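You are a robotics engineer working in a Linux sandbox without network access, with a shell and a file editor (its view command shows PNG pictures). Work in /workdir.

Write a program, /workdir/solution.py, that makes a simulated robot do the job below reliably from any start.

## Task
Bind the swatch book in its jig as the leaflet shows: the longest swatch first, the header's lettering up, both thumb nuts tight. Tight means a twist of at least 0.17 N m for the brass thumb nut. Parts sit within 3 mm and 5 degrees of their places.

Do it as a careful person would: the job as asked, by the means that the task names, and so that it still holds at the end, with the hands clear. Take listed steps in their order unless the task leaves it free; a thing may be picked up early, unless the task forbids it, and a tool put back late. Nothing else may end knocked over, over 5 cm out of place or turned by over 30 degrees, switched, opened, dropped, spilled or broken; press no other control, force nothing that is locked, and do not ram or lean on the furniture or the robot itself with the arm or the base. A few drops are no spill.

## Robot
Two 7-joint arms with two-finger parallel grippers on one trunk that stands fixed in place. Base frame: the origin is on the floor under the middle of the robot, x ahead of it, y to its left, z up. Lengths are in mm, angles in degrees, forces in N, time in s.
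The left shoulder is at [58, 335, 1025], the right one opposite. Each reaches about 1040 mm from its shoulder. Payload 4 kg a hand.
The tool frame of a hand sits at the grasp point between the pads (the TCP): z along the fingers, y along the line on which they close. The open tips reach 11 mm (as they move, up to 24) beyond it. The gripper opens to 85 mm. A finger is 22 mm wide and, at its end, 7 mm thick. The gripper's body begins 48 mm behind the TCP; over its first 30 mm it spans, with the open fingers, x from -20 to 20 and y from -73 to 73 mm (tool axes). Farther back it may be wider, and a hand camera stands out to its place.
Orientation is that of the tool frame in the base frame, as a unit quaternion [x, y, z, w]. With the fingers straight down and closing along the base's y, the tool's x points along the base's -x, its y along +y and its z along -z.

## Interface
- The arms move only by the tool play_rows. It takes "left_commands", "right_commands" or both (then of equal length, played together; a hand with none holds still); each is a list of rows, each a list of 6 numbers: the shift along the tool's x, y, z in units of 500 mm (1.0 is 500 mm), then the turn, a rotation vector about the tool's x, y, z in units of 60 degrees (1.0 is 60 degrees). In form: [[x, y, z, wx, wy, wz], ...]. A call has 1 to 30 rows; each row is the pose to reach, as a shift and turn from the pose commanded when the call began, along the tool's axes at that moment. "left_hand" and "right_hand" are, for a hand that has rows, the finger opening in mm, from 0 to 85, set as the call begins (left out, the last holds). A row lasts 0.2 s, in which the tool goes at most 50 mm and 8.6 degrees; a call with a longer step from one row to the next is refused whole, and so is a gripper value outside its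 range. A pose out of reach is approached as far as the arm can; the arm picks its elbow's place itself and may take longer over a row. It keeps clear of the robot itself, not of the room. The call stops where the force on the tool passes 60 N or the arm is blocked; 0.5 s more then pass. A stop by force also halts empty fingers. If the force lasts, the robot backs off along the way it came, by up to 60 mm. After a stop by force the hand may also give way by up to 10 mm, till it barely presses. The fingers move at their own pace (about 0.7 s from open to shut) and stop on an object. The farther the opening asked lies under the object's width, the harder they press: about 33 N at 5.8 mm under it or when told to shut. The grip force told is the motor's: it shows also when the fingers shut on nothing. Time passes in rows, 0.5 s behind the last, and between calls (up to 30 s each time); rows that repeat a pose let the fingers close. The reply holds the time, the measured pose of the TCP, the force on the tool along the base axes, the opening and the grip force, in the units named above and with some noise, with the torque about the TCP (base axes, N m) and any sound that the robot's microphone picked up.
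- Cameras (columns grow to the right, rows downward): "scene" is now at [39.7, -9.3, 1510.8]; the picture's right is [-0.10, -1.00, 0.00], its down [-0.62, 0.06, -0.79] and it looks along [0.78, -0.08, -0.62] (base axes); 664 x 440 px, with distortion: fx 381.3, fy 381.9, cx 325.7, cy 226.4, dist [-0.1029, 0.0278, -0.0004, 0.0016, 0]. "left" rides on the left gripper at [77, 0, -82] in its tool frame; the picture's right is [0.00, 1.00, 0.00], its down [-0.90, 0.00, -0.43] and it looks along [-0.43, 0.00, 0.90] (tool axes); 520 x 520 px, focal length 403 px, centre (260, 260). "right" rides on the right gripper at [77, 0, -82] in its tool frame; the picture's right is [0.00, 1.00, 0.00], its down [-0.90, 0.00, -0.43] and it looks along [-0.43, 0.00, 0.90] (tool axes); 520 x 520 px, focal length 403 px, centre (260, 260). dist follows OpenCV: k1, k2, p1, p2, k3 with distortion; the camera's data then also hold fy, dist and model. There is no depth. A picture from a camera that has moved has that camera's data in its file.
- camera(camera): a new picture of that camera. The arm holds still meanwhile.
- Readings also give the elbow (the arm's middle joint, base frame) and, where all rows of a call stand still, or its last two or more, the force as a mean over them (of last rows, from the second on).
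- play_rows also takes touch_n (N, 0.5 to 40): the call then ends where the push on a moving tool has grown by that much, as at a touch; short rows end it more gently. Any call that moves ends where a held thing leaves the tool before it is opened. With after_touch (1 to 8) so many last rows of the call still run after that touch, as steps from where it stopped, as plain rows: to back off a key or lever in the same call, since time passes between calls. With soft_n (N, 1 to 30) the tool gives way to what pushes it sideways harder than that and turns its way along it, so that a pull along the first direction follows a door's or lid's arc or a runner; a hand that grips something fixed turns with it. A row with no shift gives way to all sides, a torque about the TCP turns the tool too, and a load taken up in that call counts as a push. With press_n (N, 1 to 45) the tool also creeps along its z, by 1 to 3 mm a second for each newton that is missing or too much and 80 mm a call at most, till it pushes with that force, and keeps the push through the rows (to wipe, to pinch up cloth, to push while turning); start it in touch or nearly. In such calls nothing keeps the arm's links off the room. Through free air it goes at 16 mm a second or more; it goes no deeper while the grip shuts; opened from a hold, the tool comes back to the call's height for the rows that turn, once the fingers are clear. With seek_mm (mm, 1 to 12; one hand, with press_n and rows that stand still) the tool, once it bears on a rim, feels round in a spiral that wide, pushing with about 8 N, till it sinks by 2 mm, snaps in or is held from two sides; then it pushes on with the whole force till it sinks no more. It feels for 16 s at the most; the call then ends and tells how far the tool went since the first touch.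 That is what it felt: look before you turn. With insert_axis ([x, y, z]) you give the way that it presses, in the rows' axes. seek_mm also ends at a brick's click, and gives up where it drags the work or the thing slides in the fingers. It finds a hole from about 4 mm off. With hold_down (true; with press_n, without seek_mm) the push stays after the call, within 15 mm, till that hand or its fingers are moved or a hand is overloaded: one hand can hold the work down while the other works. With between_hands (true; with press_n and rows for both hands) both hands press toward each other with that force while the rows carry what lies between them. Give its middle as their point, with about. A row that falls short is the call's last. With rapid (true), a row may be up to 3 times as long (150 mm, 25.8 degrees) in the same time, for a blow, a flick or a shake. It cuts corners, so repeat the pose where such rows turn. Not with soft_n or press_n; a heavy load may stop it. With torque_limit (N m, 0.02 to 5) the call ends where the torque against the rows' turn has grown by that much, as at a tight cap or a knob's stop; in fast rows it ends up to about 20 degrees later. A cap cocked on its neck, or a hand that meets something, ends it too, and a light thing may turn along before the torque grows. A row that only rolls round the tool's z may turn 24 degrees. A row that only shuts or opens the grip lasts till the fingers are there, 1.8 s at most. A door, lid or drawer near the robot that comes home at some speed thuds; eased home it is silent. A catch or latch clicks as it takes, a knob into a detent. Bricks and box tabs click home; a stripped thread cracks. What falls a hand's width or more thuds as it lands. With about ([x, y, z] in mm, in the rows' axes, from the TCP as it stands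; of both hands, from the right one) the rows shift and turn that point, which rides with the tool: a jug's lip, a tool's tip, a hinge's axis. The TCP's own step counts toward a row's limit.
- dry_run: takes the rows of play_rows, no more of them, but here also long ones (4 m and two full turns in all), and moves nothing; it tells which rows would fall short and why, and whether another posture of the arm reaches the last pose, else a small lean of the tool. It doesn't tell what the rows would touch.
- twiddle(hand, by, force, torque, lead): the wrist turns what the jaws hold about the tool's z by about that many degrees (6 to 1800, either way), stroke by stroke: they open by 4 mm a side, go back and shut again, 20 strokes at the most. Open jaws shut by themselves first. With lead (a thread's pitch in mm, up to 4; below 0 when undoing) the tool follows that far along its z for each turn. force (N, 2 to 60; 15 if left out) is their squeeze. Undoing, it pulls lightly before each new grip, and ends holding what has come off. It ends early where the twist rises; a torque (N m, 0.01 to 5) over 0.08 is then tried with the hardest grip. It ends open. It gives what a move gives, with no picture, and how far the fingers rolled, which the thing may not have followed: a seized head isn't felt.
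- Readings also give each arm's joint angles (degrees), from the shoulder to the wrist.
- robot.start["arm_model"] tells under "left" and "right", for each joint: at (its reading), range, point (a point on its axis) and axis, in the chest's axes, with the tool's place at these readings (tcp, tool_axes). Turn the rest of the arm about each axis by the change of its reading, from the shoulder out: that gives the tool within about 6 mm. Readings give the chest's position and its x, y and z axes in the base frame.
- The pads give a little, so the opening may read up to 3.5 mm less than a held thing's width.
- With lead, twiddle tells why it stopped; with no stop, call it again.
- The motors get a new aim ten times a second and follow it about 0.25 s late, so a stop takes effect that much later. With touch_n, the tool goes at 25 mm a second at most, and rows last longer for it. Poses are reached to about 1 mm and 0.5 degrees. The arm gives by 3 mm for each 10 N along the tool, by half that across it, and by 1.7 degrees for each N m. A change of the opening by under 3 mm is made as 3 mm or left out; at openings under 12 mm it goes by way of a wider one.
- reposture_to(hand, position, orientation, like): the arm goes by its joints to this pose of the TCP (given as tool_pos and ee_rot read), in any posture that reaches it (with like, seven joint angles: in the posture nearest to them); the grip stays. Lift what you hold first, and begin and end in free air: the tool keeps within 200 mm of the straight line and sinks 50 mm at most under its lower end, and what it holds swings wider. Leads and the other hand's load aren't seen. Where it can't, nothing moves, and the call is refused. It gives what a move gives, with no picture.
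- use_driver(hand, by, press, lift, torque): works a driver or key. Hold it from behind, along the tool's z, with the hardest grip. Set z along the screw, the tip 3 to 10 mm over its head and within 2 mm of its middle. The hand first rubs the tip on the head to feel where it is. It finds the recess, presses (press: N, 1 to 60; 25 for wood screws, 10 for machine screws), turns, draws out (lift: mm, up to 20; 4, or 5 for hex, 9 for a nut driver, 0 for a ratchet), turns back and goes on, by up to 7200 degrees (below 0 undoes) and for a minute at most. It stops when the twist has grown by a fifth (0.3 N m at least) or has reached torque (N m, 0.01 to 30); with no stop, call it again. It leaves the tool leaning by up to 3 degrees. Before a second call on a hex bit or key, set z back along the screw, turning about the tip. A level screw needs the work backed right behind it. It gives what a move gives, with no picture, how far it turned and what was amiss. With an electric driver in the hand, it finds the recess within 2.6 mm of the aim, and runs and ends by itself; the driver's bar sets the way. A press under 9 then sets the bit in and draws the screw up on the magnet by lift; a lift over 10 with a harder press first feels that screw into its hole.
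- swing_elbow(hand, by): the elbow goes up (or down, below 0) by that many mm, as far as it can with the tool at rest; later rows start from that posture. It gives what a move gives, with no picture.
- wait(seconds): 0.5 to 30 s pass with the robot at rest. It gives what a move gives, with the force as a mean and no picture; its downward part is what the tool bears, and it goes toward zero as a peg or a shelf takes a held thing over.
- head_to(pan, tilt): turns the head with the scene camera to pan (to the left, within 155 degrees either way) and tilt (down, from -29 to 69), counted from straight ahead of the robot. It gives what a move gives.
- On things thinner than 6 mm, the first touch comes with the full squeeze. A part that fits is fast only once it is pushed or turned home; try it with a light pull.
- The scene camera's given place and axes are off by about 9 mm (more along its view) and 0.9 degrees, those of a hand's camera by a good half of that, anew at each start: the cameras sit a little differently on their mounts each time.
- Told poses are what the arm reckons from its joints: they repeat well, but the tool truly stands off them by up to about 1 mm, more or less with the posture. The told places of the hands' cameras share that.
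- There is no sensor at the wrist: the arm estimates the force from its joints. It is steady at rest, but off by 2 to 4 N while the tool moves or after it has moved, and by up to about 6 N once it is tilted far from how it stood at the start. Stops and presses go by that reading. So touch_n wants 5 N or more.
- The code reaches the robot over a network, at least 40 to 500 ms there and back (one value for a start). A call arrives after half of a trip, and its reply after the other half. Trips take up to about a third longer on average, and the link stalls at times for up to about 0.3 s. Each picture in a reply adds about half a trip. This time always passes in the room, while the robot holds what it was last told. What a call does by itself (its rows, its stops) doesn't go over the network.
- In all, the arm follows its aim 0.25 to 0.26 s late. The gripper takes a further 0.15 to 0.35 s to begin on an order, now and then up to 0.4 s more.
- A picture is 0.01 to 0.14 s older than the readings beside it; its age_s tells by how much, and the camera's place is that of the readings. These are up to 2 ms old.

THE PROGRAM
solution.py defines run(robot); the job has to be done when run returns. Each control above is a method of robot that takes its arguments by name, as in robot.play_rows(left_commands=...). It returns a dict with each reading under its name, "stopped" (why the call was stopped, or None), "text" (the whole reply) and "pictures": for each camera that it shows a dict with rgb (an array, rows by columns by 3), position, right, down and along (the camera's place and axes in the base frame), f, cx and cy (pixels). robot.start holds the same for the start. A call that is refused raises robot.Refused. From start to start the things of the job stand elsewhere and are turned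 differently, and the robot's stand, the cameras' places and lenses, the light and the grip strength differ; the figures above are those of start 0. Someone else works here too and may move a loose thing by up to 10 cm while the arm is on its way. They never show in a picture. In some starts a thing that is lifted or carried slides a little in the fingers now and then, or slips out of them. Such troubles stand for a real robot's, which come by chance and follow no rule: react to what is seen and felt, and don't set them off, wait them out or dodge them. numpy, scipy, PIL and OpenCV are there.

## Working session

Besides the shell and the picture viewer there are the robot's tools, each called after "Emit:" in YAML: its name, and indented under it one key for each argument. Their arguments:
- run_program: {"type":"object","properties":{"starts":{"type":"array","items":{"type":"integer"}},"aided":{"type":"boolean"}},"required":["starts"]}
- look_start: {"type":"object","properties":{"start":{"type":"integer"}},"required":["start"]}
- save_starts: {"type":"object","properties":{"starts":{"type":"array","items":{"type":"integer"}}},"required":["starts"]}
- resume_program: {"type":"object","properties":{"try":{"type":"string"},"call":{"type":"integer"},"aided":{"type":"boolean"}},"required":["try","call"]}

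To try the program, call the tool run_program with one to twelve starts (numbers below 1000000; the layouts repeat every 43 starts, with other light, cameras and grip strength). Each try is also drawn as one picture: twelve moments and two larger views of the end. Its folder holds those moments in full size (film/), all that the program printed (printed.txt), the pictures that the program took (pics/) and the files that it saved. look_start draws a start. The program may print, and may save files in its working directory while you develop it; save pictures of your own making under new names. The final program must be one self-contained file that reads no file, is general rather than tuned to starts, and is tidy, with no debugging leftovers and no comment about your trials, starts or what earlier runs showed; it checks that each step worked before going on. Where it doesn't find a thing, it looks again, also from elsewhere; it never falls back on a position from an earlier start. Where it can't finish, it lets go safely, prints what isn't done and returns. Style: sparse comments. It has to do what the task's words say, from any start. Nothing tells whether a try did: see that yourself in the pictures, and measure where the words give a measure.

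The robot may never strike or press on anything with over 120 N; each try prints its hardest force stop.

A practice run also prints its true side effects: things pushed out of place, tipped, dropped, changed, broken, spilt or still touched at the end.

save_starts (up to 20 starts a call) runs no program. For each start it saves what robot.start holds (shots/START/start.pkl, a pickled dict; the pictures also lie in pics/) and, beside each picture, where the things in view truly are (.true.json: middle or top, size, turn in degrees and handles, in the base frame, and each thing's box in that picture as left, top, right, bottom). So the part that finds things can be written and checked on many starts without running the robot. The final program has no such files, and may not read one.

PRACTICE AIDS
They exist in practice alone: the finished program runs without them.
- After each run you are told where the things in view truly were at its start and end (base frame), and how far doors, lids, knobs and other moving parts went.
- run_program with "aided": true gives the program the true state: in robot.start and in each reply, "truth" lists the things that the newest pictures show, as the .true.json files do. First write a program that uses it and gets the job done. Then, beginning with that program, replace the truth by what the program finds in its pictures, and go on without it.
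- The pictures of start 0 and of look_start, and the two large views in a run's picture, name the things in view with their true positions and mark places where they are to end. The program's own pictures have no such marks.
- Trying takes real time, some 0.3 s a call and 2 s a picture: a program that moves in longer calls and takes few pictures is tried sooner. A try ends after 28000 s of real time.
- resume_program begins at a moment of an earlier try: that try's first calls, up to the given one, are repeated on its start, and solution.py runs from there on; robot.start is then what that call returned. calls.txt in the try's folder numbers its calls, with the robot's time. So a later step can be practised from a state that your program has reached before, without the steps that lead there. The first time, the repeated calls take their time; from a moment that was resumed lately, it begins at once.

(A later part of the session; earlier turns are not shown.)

Emit:
run_program:
  starts: [139,140,141,142,143,144,145,146,147,148,149,150]

```text
start 139: the program ran to its end; ended at 1503 s after 667 calls; force stops 0; side effects: none; picture: runs/061_start139/film.png
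truly, at the start (base frame, mm): blue linen swatch middle [700.0, 245.0, 763.0], turned 180.0 degrees; cream linen swatch middle [700.0, -215.0, 763.0], turned 180.0 degrees; red linen swatch middle [700.0, 155.0, 763.0], turned 180.0 degrees; yellow linen swatch middle [700.0, -305.0, 763.0], turned 180.0 degrees; walnut header middle [620.0, 20.0, 764.0], turned -90.0 degrees; brass thumb nut middle [670.0, -119.0, 759.0], turned 81.0 degrees; brass thumb nut middle [558.0, -29.0, 759.0], turned 2.0 degrees; binding jig middle [700.0, -30.0, 750.0], turned -90.0 degrees; swatch book back middle [730.0, -30.0, 778.0], turned -90.0 degrees
truly, at the end (base frame, mm): blue linen swatch middle [730.0, -21.0, 763.0], turned -90.0 degrees; cream linen swatch middle [731.0, -4.0, 769.0], turned -90.0 degrees; red linen swatch middle [730.0, 13.0, 775.0], turned -90.0 degrees; yellow linen swatch middle [730.0, 31.0, 781.0], turned -90.0 degrees; walnut header middle [730.0, 45.0, 788.0], turned -90.0 degrees; brass thumb nut middle [730.0, 17.0, 800.0], turned 34.0 degrees; brass thumb nut middle [730.0, 74.0, 800.0], turned -84.0 degrees
The swatch book is bound; the nuts hold against about 0.26 and 0.24 N m.

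start 140: the program ran to its end; ended at 1402 s after 633 calls; force stops 0; side effects: none; picture: runs/061_start140/film.png
truly, at the start (base frame, mm): blue linen swatch middle [650.0, 145.0, 763.0], turned 180.0 degrees; cream linen swatch middle [650.0, -315.0, 763.0], turned 180.0 degrees; red linen swatch middle [650.0, 55.0, 763.0], turned 180.0 degrees; yellow linen swatch middle [650.0, -405.0, 763.0], turned 180.0 degrees; walnut header middle [570.0, -80.0, 764.0], turned -90.0 degrees; brass thumb nut middle [516.0, 41.0, 759.0], turned 137.0 degrees; brass thumb nut middle [488.0, -73.0, 749.0], turned -53.0 degrees; binding jig middle [650.0, -130.0, 750.0], turned -90.0 degrees; swatch book back middle [680.0, -130.0, 778.0], turned -90.0 degrees
truly, at the end (base frame, mm): blue linen swatch middle [679.0, -121.0, 763.0], turned -91.0 degrees; cream linen swatch middle [679.0, -103.0, 769.0], turned -91.0 degrees; red linen swatch middle [680.0, -86.0, 775.0], turned -91.0 degrees; yellow linen swatch middle [680.0, -68.0, 781.0], turned -90.0 degrees; walnut header middle [679.0, -53.0, 788.0], turned -91.0 degrees; brass thumb nut middle [680.0, -25.0, 800.0], turned 93.0 degrees; brass thumb nut middle [680.0, -82.0, 800.0], turned -79.0 degrees; yellow air stapler magazine slide middle [315.0, 768.0, 762.0], slid to 0.0 (shut 0.0, open 110.0); blue-striped screwdriver middle [602.0, 876.0, 755.0], turned 25.0 degrees; yellow air stapler middle [333.0, 831.0, 762.0], turned -82.0 degrees; seat foam middle [830.0, 550.0, 772.0]; bare seat pad middle [830.0, 550.0, 747.0], turned -94.0 degrees
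truly, parts that move: yellow air stapler magazine slide slides from 0 (shut) to 110 (open) mm: 0 at the start, 0 to 0 on the way, 0 at the end
The swatch book is bound; the nuts hold against about 0.42 and 0.38 N m.

start 141: the program ran to its end; ended at 1444 s after 672 calls; force stops 0; side effects: none; picture: runs/061_start141/film.png
truly, at the start (base frame, mm): blue linen swatch middle [650.0, 95.0, 763.0], turned 180.0 degrees; cream linen swatch middle [650.0, -365.0, 763.0], turned 180.0 degrees; red linen swatch middle [650.0, 5.0, 763.0], turned 180.0 degrees; yellow linen swatch middle [650.0, -455.0, 763.0], turned 180.0 degrees; walnut header middle [570.0, -130.0, 764.0], turned -90.0 degrees; brass thumb nut middle [522.0, -206.0, 759.0], turned -173.0 degrees; brass thumb nut middle [522.0, -402.0, 759.0], turned -175.0 degrees; binding jig middle [650.0, -180.0, 750.0], turned -90.0 degrees; swatch book back middle [680.0, -180.0, 778.0], turned -90.0 degrees; tape measure middle [892.0, 78.0, 773.0], turned -108.0 degrees
truly, at the end (base frame, mm): blue linen swatch middle [681.0, -172.0, 763.0], turned -90.0 degrees; cream linen swatch middle [680.0, -154.0, 769.0], turned -91.0 degrees; red linen swatch middle [680.0, -137.0, 775.0], turned -90.0 degrees; yellow linen swatch middle [680.0, -119.0, 781.0], turned -91.0 degrees; walnut header middle [681.0, -104.0, 788.0], turned -90.0 degrees; brass thumb nut middle [681.0, -76.0, 800.0], turned -160.0 degrees; brass thumb nut middle [681.0, -133.0, 800.0], turned 170.0 degrees; seat foam middle [830.0, 500.0, 772.0]; bare seat pad middle [830.0, 500.0, 747.0], turned -94.0 degrees
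The swatch book is bound; the nuts hold against about 0.32 and 0.34 N m.

start 142: the program ran to its end; ended at 1471 s after 766 calls; force stops 0; side effects: none; picture: runs/061_start142/film.png
truly, at the start (base frame, mm): blue linen swatch middle [650.0, 145.0, 763.0], turned 180.0 degrees; cream linen swatch middle [650.0, -315.0, 763.0], turned 180.0 degrees; red linen swatch middle [650.0, 55.0, 763.0], turned 180.0 degrees; yellow linen swatch middle [650.0, -405.0, 763.0], turned 180.0 degrees; walnut header middle [570.0, -80.0, 764.0], turned -90.0 degrees; brass thumb nut middle [519.0, -332.0, 759.0], turned 83.0 degrees; brass thumb nut middle [585.0, -184.0, 759.0], turned 150.0 degrees; binding jig middle [650.0, -130.0, 750.0], turned -90.0 degrees; swatch book back middle [680.0, -130.0, 778.0], turned -90.0 degrees
truly, at the end (base frame, mm): blue linen swatch middle [680.0, -120.0, 763.0], turned -90.0 degrees; cream linen swatch middle [680.0, -104.0, 769.0], turned -90.0 degrees; red linen swatch middle [680.0, -86.0, 775.0], turned -91.0 degrees; yellow linen swatch middle [680.0, -69.0, 781.0], turned -90.0 degrees; walnut header middle [680.0, -54.0, 788.0], turned -91.0 degrees; brass thumb nut middle [680.0, -83.0, 800.0], turned 67.0 degrees; brass thumb nut middle [681.0, -26.0, 800.0], turned 100.0 degrees; seat foam middle [830.0, 550.0, 772.0]; bare seat pad middle [830.0, 550.0, 747.0], turned -94.0 degrees
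Setback in trying to lay the 225 mm swatch: it slipped out of the fingers.
Setback in trying to lay the 225 mm swatch: it slipped out of the fingers.
Setback in trying to tighten nut 1: the fingers did not get it.
The swatch book is bound; the nuts hold against about 0.33 and 0.35 N m.

start 143: the program ran to its end; ended at 1339 s after 712 calls; force stops 0; side effects: none; picture: runs/061_start143/film.png
truly, at the start (base frame, mm): blue linen swatch middle [650.0, 245.0, 763.0], turned 180.0 degrees; cream linen swatch middle [650.0, -215.0, 763.0], turned 180.0 degrees; red linen swatch middle [650.0, 155.0, 763.0], turned 180.0 degrees; yellow linen swatch middle [650.0, -305.0, 763.0], turned 180.0 degrees; walnut header middle [570.0, 20.0, 764.0], turned -90.0 degrees; brass thumb nut middle [509.0, -207.0, 759.0], turned 164.0 degrees; brass thumb nut middle [539.0, -137.0, 759.0], turned 30.0 degrees; binding jig middle [650.0, -30.0, 750.0], turned -90.0 degrees; swatch book back middle [680.0, -30.0, 778.0], turned -90.0 degrees
truly, at the end (base frame, mm): blue linen swatch middle [679.0, -21.0, 763.0], turned -91.0 degrees; cream linen swatch middle [679.0, -4.0, 769.0], turned -91.0 degrees; red linen swatch middle [679.0, 13.0, 775.0], turned -91.0 degrees; yellow linen swatch middle [680.0, 31.0, 781.0], turned -91.0 degrees; walnut header middle [680.0, 45.0, 788.0], turned -91.0 degrees; brass thumb nut middle [680.0, 18.0, 800.0], turned 93.0 degrees; brass thumb nut middle [681.0, 75.0, 800.0], turned 6.0 degrees; seat foam middle [830.0, 650.0, 772.0]; bare seat pad middle [830.0, 650.0, 747.0], turned -94.0 degrees
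Setback in trying to tighten nut 2: the fingers did not get it.
The swatch book is bound; the nuts hold against about 0.26 and 0.31 N m.

start 144: the program ran to its end; ended at 1466 s after 683 calls; force stops 0; side effects: none; picture: runs/061_start144/film.png
truly, at the start (base frame, mm): blue linen swatch middle [700.0, 195.0, 763.0], turned 180.0 degrees; cream linen swatch middle [700.0, -265.0, 763.0], turned 180.0 degrees; red linen swatch middle [700.0, 105.0, 763.0], turned 180.0 degrees; yellow linen swatch middle [700.0, -355.0, 763.0], turned 180.0 degrees; walnut header middle [620.0, -30.0, 764.0], turned -90.0 degrees; brass thumb nut middle [589.0, 44.0, 759.0], turned 102.0 degrees; brass thumb nut middle [561.0, -69.0, 759.0], turned 116.0 degrees
truly, at the end (base frame, mm): blue linen swatch middle [730.0, -71.0, 763.0], turned -90.0 degrees; cream linen swatch middle [730.0, -54.0, 769.0], turned -90.0 degrees; red linen swatch middle [731.0, -36.0, 775.0], turned -90.0 degrees; yellow linen swatch middle [731.0, -19.0, 781.0], turned -90.0 degrees; walnut header middle [731.0, -4.0, 788.0], turned -91.0 degrees; brass thumb nut middle [731.0, 25.0, 800.0], turned 28.0 degrees; brass thumb nut middle [730.0, -32.0, 800.0], turned 51.0 degrees; yellow air stapler magazine slide middle [365.0, 818.0, 762.0], slid to 0.0 (shut 0.0, open 110.0); blue-striped screwdriver middle [652.0, 926.0, 755.0], turned 25.0 degrees; yellow air stapler middle [383.0, 881.0, 762.0], turned -82.0 degrees
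truly, parts that move: yellow air stapler magazine slide slides from 0 (shut) to 110 (open) mm: 0 at the start, 0 to 0 on the way, 0 at the end
Setback in trying to lay the 225 mm swatch: it slipped out of the fingers.
The swatch book is bound; the nuts hold against about 0.18 and 0.26 N m.

start 145: the program ran to its end; ended at 1415 s after 723 calls; force stops 0; side effects: none; picture: runs/061_start145/film.png
truly, at the start (base frame, mm): blue linen swatch middle [650.0, 145.0, 763.0], turned 180.0 degrees; cream linen swatch middle [650.0, -315.0, 763.0], turned 180.0 degrees; red linen swatch middle [650.0, 55.0, 763.0], turned 180.0 degrees; yellow linen swatch middle [650.0, -405.0, 763.0], turned 180.0 degrees; walnut header middle [570.0, -80.0, 764.0], turned -90.0 degrees; brass thumb nut middle [487.0, -184.0, 749.0], turned -50.0 degrees; brass thumb nut middle [712.0, -482.0, 749.0], turned -33.0 degrees; binding jig middle [650.0, -130.0, 750.0], turned -90.0 degrees; swatch book back middle [680.0, -130.0, 778.0], turned -90.0 degrees
truly, at the end (base frame, mm): blue linen swatch middle [680.0, -121.0, 763.0], turned -91.0 degrees; cream linen swatch middle [680.0, -104.0, 769.0], turned -91.0 degrees; red linen swatch middle [680.0, -86.0, 775.0], turned -91.0 degrees; yellow linen swatch middle [680.0, -68.0, 781.0], turned -90.0 degrees; walnut header middle [680.0, -53.0, 788.0], turned -91.0 degrees; brass thumb nut middle [681.0, -25.0, 800.0], turned 176.0 degrees; brass thumb nut middle [680.0, -82.0, 800.0], turned 16.0 degrees; seat foam middle [830.0, 550.0, 772.0]; bare seat pad middle [830.0, 550.0, 747.0], turned -94.0 degrees
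Setback in trying to tighten nut 1: it is no longer where it was.
The swatch book is bound; the nuts hold against about 0.20 and 0.21 N m.

start 146: the program ran to its end; ended at 1523 s after 806 calls; force stops 0; side effects: none; picture: runs/061_start146/film.png
truly, at the start (base frame, mm): blue linen swatch middle [650.0, 245.0, 763.0], turned 180.0 degrees; cream linen swatch middle [650.0, -215.0, 763.0], turned 180.0 degrees; red linen swatch middle [650.0, 155.0, 763.0], turned 180.0 degrees; yellow linen swatch middle [650.0, -305.0, 763.0], turned 180.0 degrees; walnut header middle [570.0, 20.0, 764.0], turned -90.0 degrees; brass thumb nut middle [616.0, -104.0, 759.0], turned 140.0 degrees; brass thumb nut middle [534.0, -138.0, 759.0], turned 28.0 degrees; binding jig middle [650.0, -30.0, 750.0], turned -90.0 degrees; swatch book back middle [680.0, -30.0, 778.0], turned -90.0 degrees
truly, at the end (base frame, mm): blue linen swatch middle [680.0, -22.0, 763.0], turned -90.0 degrees; cream linen swatch middle [680.0, -4.0, 769.0], turned -90.0 degrees; red linen swatch middle [680.0, 13.0, 775.0], turned -90.0 degrees; yellow linen swatch middle [680.0, 31.0, 781.0], turned -90.0 degrees; walnut header middle [680.0, 45.0, 788.0], turned -90.0 degrees; brass thumb nut middle [680.0, 74.0, 800.0], turned 57.0 degrees; brass thumb nut middle [680.0, 17.0, 800.0], turned -71.0 degrees; seat foam middle [830.0, 650.0, 772.0]; bare seat pad middle [830.0, 650.0, 747.0], turned -94.0 degrees; blue-striped screwdriver middle [602.0, 976.0, 755.0], turned 25.0 degrees
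Setback in trying to lay the 190 mm swatch: it slipped out of the fingers.
Setback in trying to lay the 190 mm swatch: it slipped out of the fingers.
Setback in trying to lay the header: it slipped out of the fingers.
The swatch book is bound; the nuts hold against about 0.19 and 0.19 N m.

start 147: the program ran to its end; ended at 1454 s after 722 calls; force stops 0; side effects: none; picture: runs/061_start147/film.png
truly, at the start (base frame, mm): blue linen swatch middle [650.0, 245.0, 763.0], turned -180.0 degrees; cream linen swatch middle [650.0, -215.0, 763.0], turned -180.0 degrees; red linen swatch middle [650.0, 155.0, 763.0], turned -180.0 degrees; yellow linen swatch middle [650.0, -305.0, 763.0], turned -180.0 degrees; walnut header middle [570.0, 20.0, 764.0], turned -90.0 degrees; brass thumb nut middle [485.0, -186.0, 752.0], turned 94.0 degrees; brass thumb nut middle [600.0, -385.0, 752.0], turned 179.0 degrees; binding jig middle [650.0, -30.0, 750.0], turned -90.0 degrees; swatch book back middle [680.0, -30.0, 778.0], turned -90.0 degrees
truly, at the end (base frame, mm): blue linen swatch middle [679.0, -22.0, 763.0], turned -91.0 degrees; cream linen swatch middle [680.0, -4.0, 769.0], turned -90.0 degrees; red linen swatch middle [680.0, 14.0, 775.0], turned -91.0 degrees; yellow linen swatch middle [679.0, 31.0, 781.0], turned -91.0 degrees; walnut header middle [680.0, 45.0, 788.0], turned -90.0 degrees; brass thumb nut middle [680.0, 74.0, 800.0], turned -104.0 degrees; brass thumb nut middle [680.0, 17.0, 800.0], turned 91.0 degrees; seat foam middle [830.0, 650.0, 772.0]; bare seat pad middle [830.0, 650.0, 747.0], turned -94.0 degrees; blue-striped screwdriver middle [602.0, 976.0, 755.0], turned 25.0 degrees
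The swatch book is bound; the nuts hold against about 0.27 and 0.18 N m.

start 148: the program ran to its end; ended at 1404 s after 730 calls; force stops 0; side effects: none; picture: runs/061_start148/film.png
truly, at the start (base frame, mm): blue linen swatch middle [650.0, 245.0, 763.0], turned 180.0 degrees; cream linen swatch middle [650.0, -215.0, 763.0], turned 180.0 degrees; red linen swatch middle [650.0, 155.0, 763.0], turned 180.0 degrees; yellow linen swatch middle [650.0, -305.0, 763.0], turned 180.0 degrees; walnut header middle [570.0, 20.0, 764.0], turned -90.0 degrees; brass thumb nut middle [657.0, -365.0, 759.0], turned -39.0 degrees; brass thumb nut middle [607.0, -384.0, 752.0], turned -1.0 degrees; binding jig middle [650.0, -30.0, 750.0], turned -90.0 degrees; swatch book back middle [680.0, -30.0, 778.0], turned -90.0 degrees; tape measure middle [897.0, 253.0, 773.0], turned -134.0 degrees
truly, at the end (base frame, mm): blue linen swatch middle [680.0, -20.0, 763.0], turned -90.0 degrees; cream linen swatch middle [680.0, -3.0, 769.0], turned -90.0 degrees; red linen swatch middle [680.0, 14.0, 775.0], turned -91.0 degrees; yellow linen swatch middle [681.0, 32.0, 781.0], turned -90.0 degrees; walnut header middle [681.0, 46.0, 788.0], turned -90.0 degrees; brass thumb nut middle [681.0, 75.0, 800.0], turned -95.0 degrees; brass thumb nut middle [681.0, 18.0, 800.0], turned -4.0 degrees; seat foam middle [830.0, 650.0, 772.0]; bare seat pad middle [830.0, 650.0, 747.0], turned -94.0 degrees
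Setback in trying to lay the 120 mm swatch: it slipped out of the fingers.
Setback in trying to tighten nut 2: it slipped out of the fingers.
The swatch book is bound; the nuts hold against about 0.34 and 0.31 N m.

start 149: the program ran to its end; ended at 1711 s after 759 calls; force stops 0; side effects: none; picture: runs/061_start149/film.png
truly, at the start (base frame, mm): blue linen swatch middle [750.0, 245.0, 763.0], turned 180.0 degrees; cream linen swatch middle [750.0, -215.0, 763.0], turned 180.0 degrees; red linen swatch middle [750.0, 155.0, 763.0], turned 180.0 degrees; yellow linen swatch middle [750.0, -305.0, 763.0], turned 180.0 degrees; walnut header middle [670.0, 20.0, 764.0], turned -90.0 degrees; brass thumb nut middle [607.0, -60.0, 759.0], turned -68.0 degrees; brass thumb nut middle [589.0, -160.0, 750.0], turned 128.0 degrees; binding jig middle [750.0, -30.0, 750.0], turned -90.0 degrees; swatch book back middle [780.0, -30.0, 778.0], turned -90.0 degrees
truly, at the end (base frame, mm): blue linen swatch middle [780.0, -22.0, 763.0], turned -91.0 degrees; cream linen swatch middle [780.0, -4.0, 769.0], turned -91.0 degrees; red linen swatch middle [780.0, 14.0, 775.0], turned -91.0 degrees; yellow linen swatch middle [780.0, 32.0, 781.0], turned -90.0 degrees; walnut header middle [780.0, 46.0, 788.0], turned -91.0 degrees; brass thumb nut middle [781.0, 74.0, 800.0], turned -120.0 degrees; brass thumb nut middle [780.0, 17.0, 800.0], turned 95.0 degrees
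Setback in trying to tighten nut 2: it slipped out of the fingers.
The swatch book is bound; the nuts hold against about 0.27 and 0.23 N m.

start 150: the program ran to its end; ended at 1415 s after 724 calls; force stops 0; side effects: none; picture: runs/061_start150/film.png
truly, at the start (base frame, mm): blue linen swatch middle [700.0, 95.0, 763.0], turned 180.0 degrees; cream linen swatch middle [700.0, -365.0, 763.0], turned 180.0 degrees; red linen swatch middle [700.0, 5.0, 763.0], turned 180.0 degrees; yellow linen swatch middle [700.0, -455.0, 763.0], turned 180.0 degrees; walnut header middle [620.0, -130.0, 764.0], turned -90.0 degrees; brass thumb nut middle [565.0, -223.0, 759.0], turned -55.0 degrees; brass thumb nut middle [557.0, -161.0, 759.0], turned 145.0 degrees; binding jig middle [700.0, -180.0, 750.0], turned -90.0 degrees; swatch book back middle [730.0, -180.0, 778.0], turned -90.0 degrees
truly, at the end (base frame, mm): blue linen swatch middle [730.0, -171.0, 763.0], turned -90.0 degrees; cream linen swatch middle [730.0, -153.0, 769.0], turned -90.0 degrees; red linen swatch middle [730.0, -136.0, 775.0], turned -90.0 degrees; yellow linen swatch middle [730.0, -119.0, 781.0], turned -90.0 degrees; walnut header middle [730.0, -104.0, 788.0], turned -90.0 degrees; brass thumb nut middle [730.0, -132.0, 800.0], turned -97.0 degrees; brass thumb nut middle [731.0, -75.0, 800.0], turned 156.0 degrees; yellow air stapler magazine slide middle [365.0, 718.0, 762.0], slid to -0.0 (shut 0.0, open 110.0); yellow air stapler middle [383.0, 781.0, 762.0], turned -82.0 degrees; blue-striped screwdriver middle [652.0, 826.0, 755.0], turned 25.0 degrees
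truly, parts that move: yellow air stapler magazine slide slides from 0 (shut) to 110 (open) mm: -0 at the start, -0 to -0 on the way, -0 at the end
Setback in trying to tighten nut 1: it slipped out of the fingers.
Setback in trying to tighten nut 2: the fingers did not get it.
The swatch book is bound; the nuts hold against about 0.41 and 0.37 N m.
```

```bash
cd /workdir && cmp solution.py dev/final_c.py && echo same; wc solution.py; cat dev/t52.py; cat dev/t53.py; ls -d */ ; ls tries 2>/dev/null | tail -20
```

```text
same
 1703 10012 78883 solution.py
import sys,glob,numpy as np,cv2
from PIL import Image
ims=[]
for d in sorted(glob.glob(f'/workdir/runs/{sys.argv[1]}_start*')):
    f=sorted(glob.glob(d+'/pics/*.png'))
    f=[x for x in f if 'scene' not in x][-1]
    im=np.array(Image.open(f).convert('RGB'))[40:440,60:460].copy()
    cv2.putText(im,d.split('start')[-1],(5,25),0,0.8,(255,255,255),2); ims.append(im)
while len(ims)%4: ims.append(0*ims[0])
Image.fromarray(np.vstack([np.hstack(ims[i:i+4]) for i in range(0,len(ims),4)])).save('/tmp/m.png')
import sys,glob,numpy as np,cv2,os
from PIL import Image
ims=[]
for d in sorted(glob.glob(f'/workdir/runs/{sys.argv[1]}_start*')):
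    F=sorted(glob.glob(d+'/pics/*.png'),key=lambda x:int(os.path.basename(x).split('_')[0])); N=[int(os.path.basename(x).split('_')[0]) for x in F]
    f=[F[i+1] for i in range(len(F)-1) if N[i+1]-N[i]>100]
    print(d.split('/')[-1],len(F),[os.path.basename(x) for x in f],'surveys/pics',sum(n<N[F.index(f[0])] for n in N) if f else '')
    if not f: continue
    im=np.array(Image.open(f[0]).convert('RGB'))[40:440,60:460].copy()
    cv2.putText(im,d.split('start')[-1],(5,25),0,0.8,(255,255,255),2); ims.append(im)
while len(ims)%4: ims.append(0*ims[0])
Image.fromarray(np.vstack([np.hstack(ims[i:i+4]) for i in range(0,len(ims),4)])).save('/tmp/m.png')
__pycache__/
dev/
pics/
runs/
shots/
src/
src_016/
src_025/
src_042/
src_048/
src_055/
src_057/
src_058/
start0/
```

```bash
cd /workdir && python dev/t52.py 061 && cp /tmp/m.png /tmp/m2.png && python dev/t53.py 061 && cp /tmp/m.png /tmp/m1.png; ls runs | grep ^061; ls runs/061_start139 runs/061_start139/film
```

```text
061_start139 63 ['495_left.png', '717_left.png'] surveys/pics 53
061_start140 61 ['460_right.png', '692_right.png'] surveys/pics 51
061_start141 62 ['489_right.png', '721_right.png'] surveys/pics 51
061_start142 91 ['584_right.png', '814_right.png'] surveys/pics 80
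061_start143 74 ['479_left.png', '761_left.png'] surveys/pics 50
061_start144 71 ['502_left.png', '733_right.png'] surveys/pics 60
061_start145 75 ['553_right.png', '782_right.png'] surveys/pics 65
061_start146 89 ['613_left.png', '857_left.png'] surveys/pics 78
061_start147 69 ['505_left.png', '771_left.png'] surveys/pics 55
061_start148 86 ['494_left.png', '780_left.png'] surveys/pics 59
061_start149 78 ['510_left.png', '821_left.png'] surveys/pics 53
061_start150 83 ['508_right.png', '774_right.png'] surveys/pics 61
061_start139
061_start140
061_start141
061_start142
061_start143
061_start144
061_start145
061_start146
061_start147
061_start148
061_start149
061_start150
runs/061_start139:
calls.txt
film
film.png
pics
printed.txt
solution.py

runs/061_start139/film:
00_0s.png
01_46s.png
02_97s.png
03_140s.png
04_220s.png
05_341s.png
06_527s.png
07_688s.png
08_859s.png
09_1005s.png
10_1245s.png
11_1503s.png
```

View /tmp/m2.png

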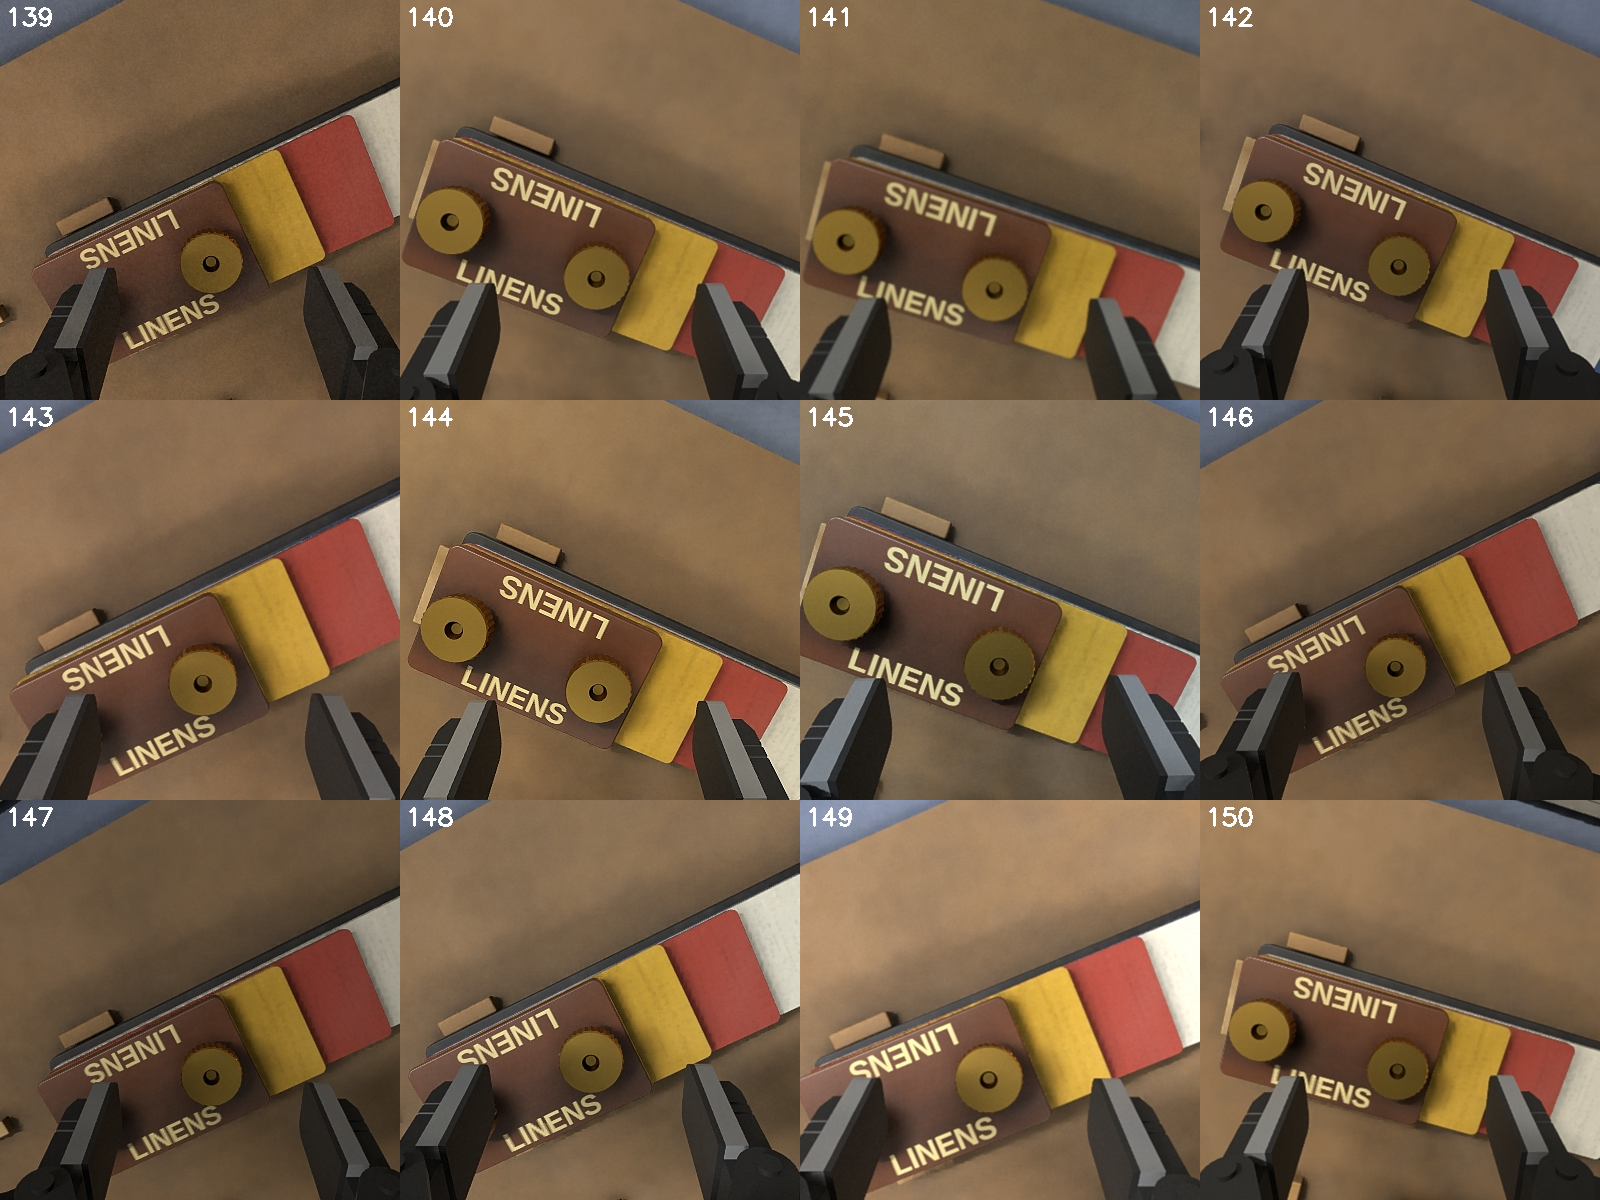

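View /tmp/m1.png

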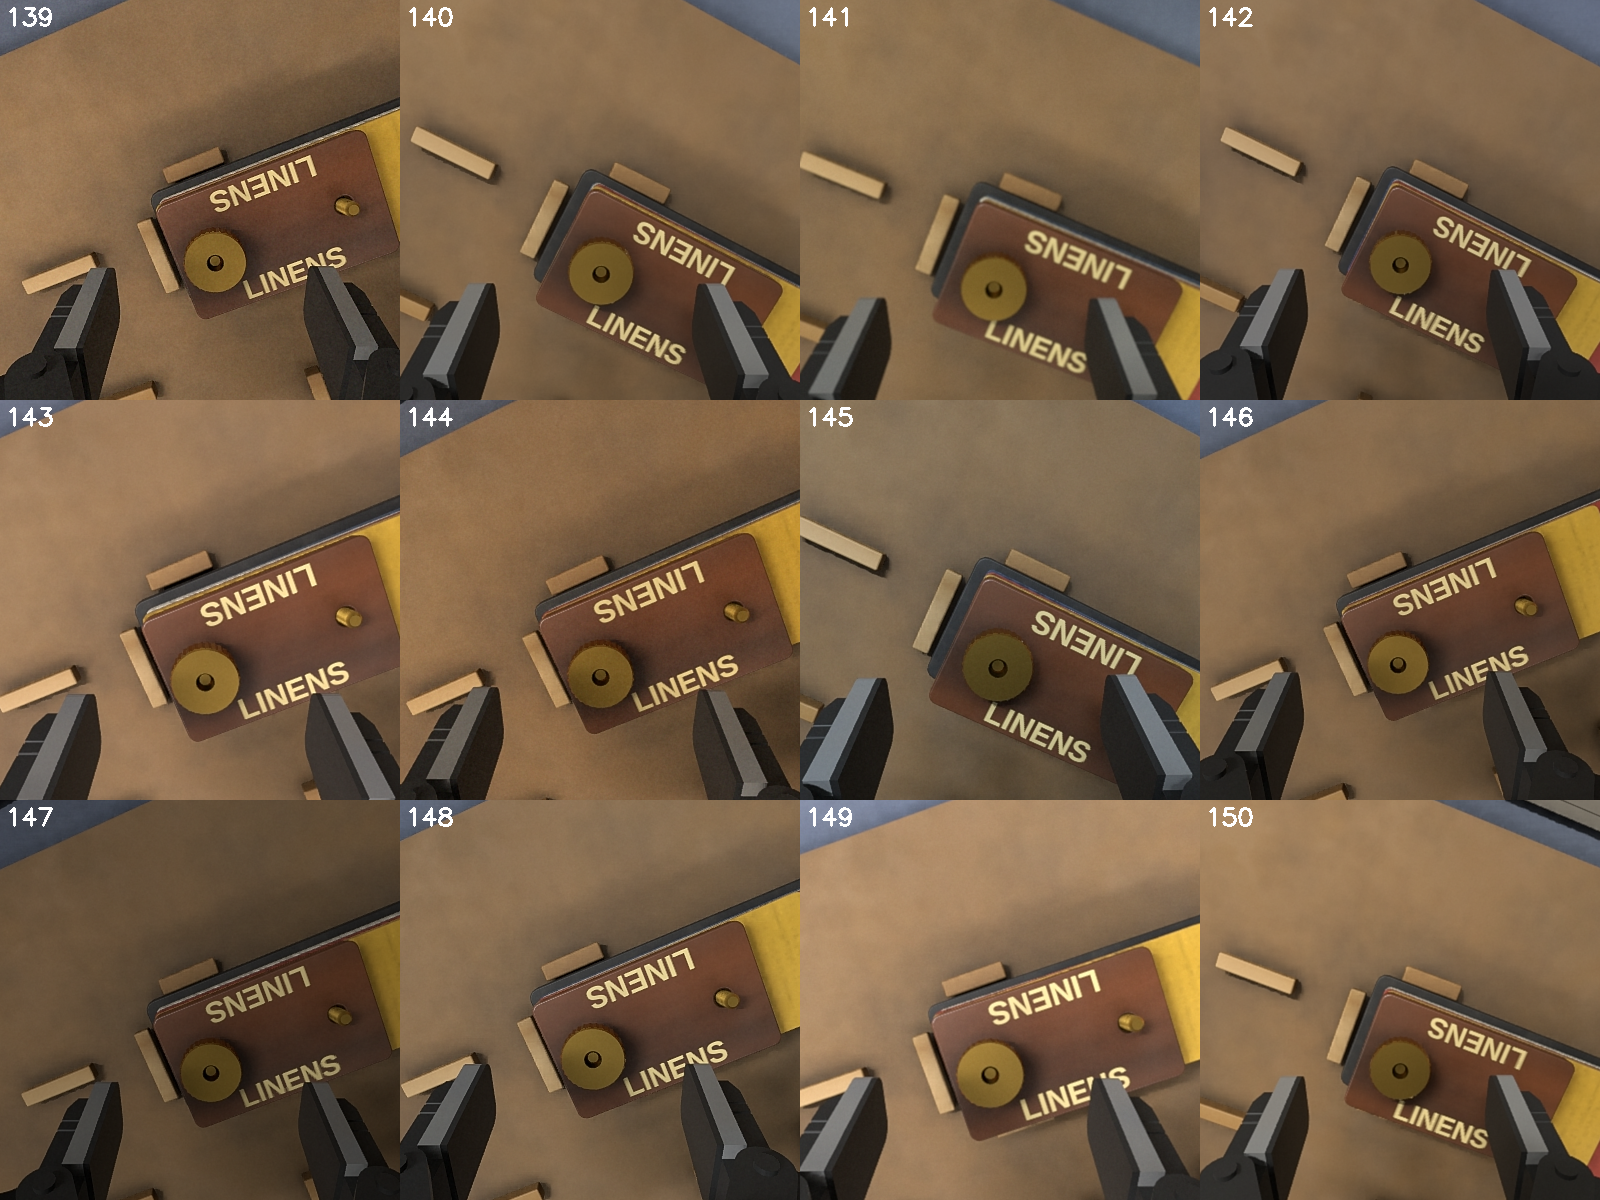

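```bash
cd /workdir && for d in runs/061_start*; do echo "== $d"; cmp $d/solution.py solution.py; cat $d/printed.txt; done; python -m pyflakes solution.py 2>/dev/null; grep -n "open(\|truth\|imwrite\|\.save(\|pickle" solution.py | head
```

```text
== runs/061_start139
The swatch book is bound; the nuts hold against about 0.26 and 0.24 N m.
== runs/061_start140
The swatch book is bound; the nuts hold against about 0.42 and 0.38 N m.
== runs/061_start141
The swatch book is bound; the nuts hold against about 0.32 and 0.34 N m.
== runs/061_start142
Setback in trying to lay the 225 mm swatch: it slipped out of the fingers.
Setback in trying to lay the 225 mm swatch: it slipped out of the fingers.
Setback in trying to tighten nut 1: the fingers did not get it.
The swatch book is bound; the nuts hold against about 0.33 and 0.35 N m.
== runs/061_start143
Setback in trying to tighten nut 2: the fingers did not get it.
The swatch book is bound; the nuts hold against about 0.26 and 0.31 N m.
== runs/061_start144
Setback in trying to lay the 225 mm swatch: it slipped out of the fingers.
The swatch book is bound; the nuts hold against about 0.18 and 0.26 N m.
== runs/061_start145
Setback in trying to tighten nut 1: it is no longer where it was.
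The swatch book is bound; the nuts hold against about 0.20 and 0.21 N m.
== runs/061_start146
Setback in trying to lay the 190 mm swatch: it slipped out of the fingers.
Setback in trying to lay the 190 mm swatch: it slipped out of the fingers.
Setback in trying to lay the header: it slipped out of the fingers.
The swatch book is bound; the nuts hold against about 0.19 and 0.19 N m.
== runs/061_start147
The swatch book is bound; the nuts hold against about 0.27 and 0.18 N m.
== runs/061_start148
Setback in trying to lay the 120 mm swatch: it slipped out of the fingers.
Setback in trying to tighten nut 2: it slipped out of the fingers.
The swatch book is bound; the nuts hold against about 0.34 and 0.31 N m.
== runs/061_start149
Setback in trying to tighten nut 2: it slipped out of the fingers.
The swatch book is bound; the nuts hold against about 0.27 and 0.23 N m.
== runs/061_start150
Setback in trying to tighten nut 1: it slipped out of the fingers.
Setback in trying to tighten nut 2: the fingers did not get it.
The swatch book is bound; the nuts hold against about 0.41 and 0.37 N m.
```

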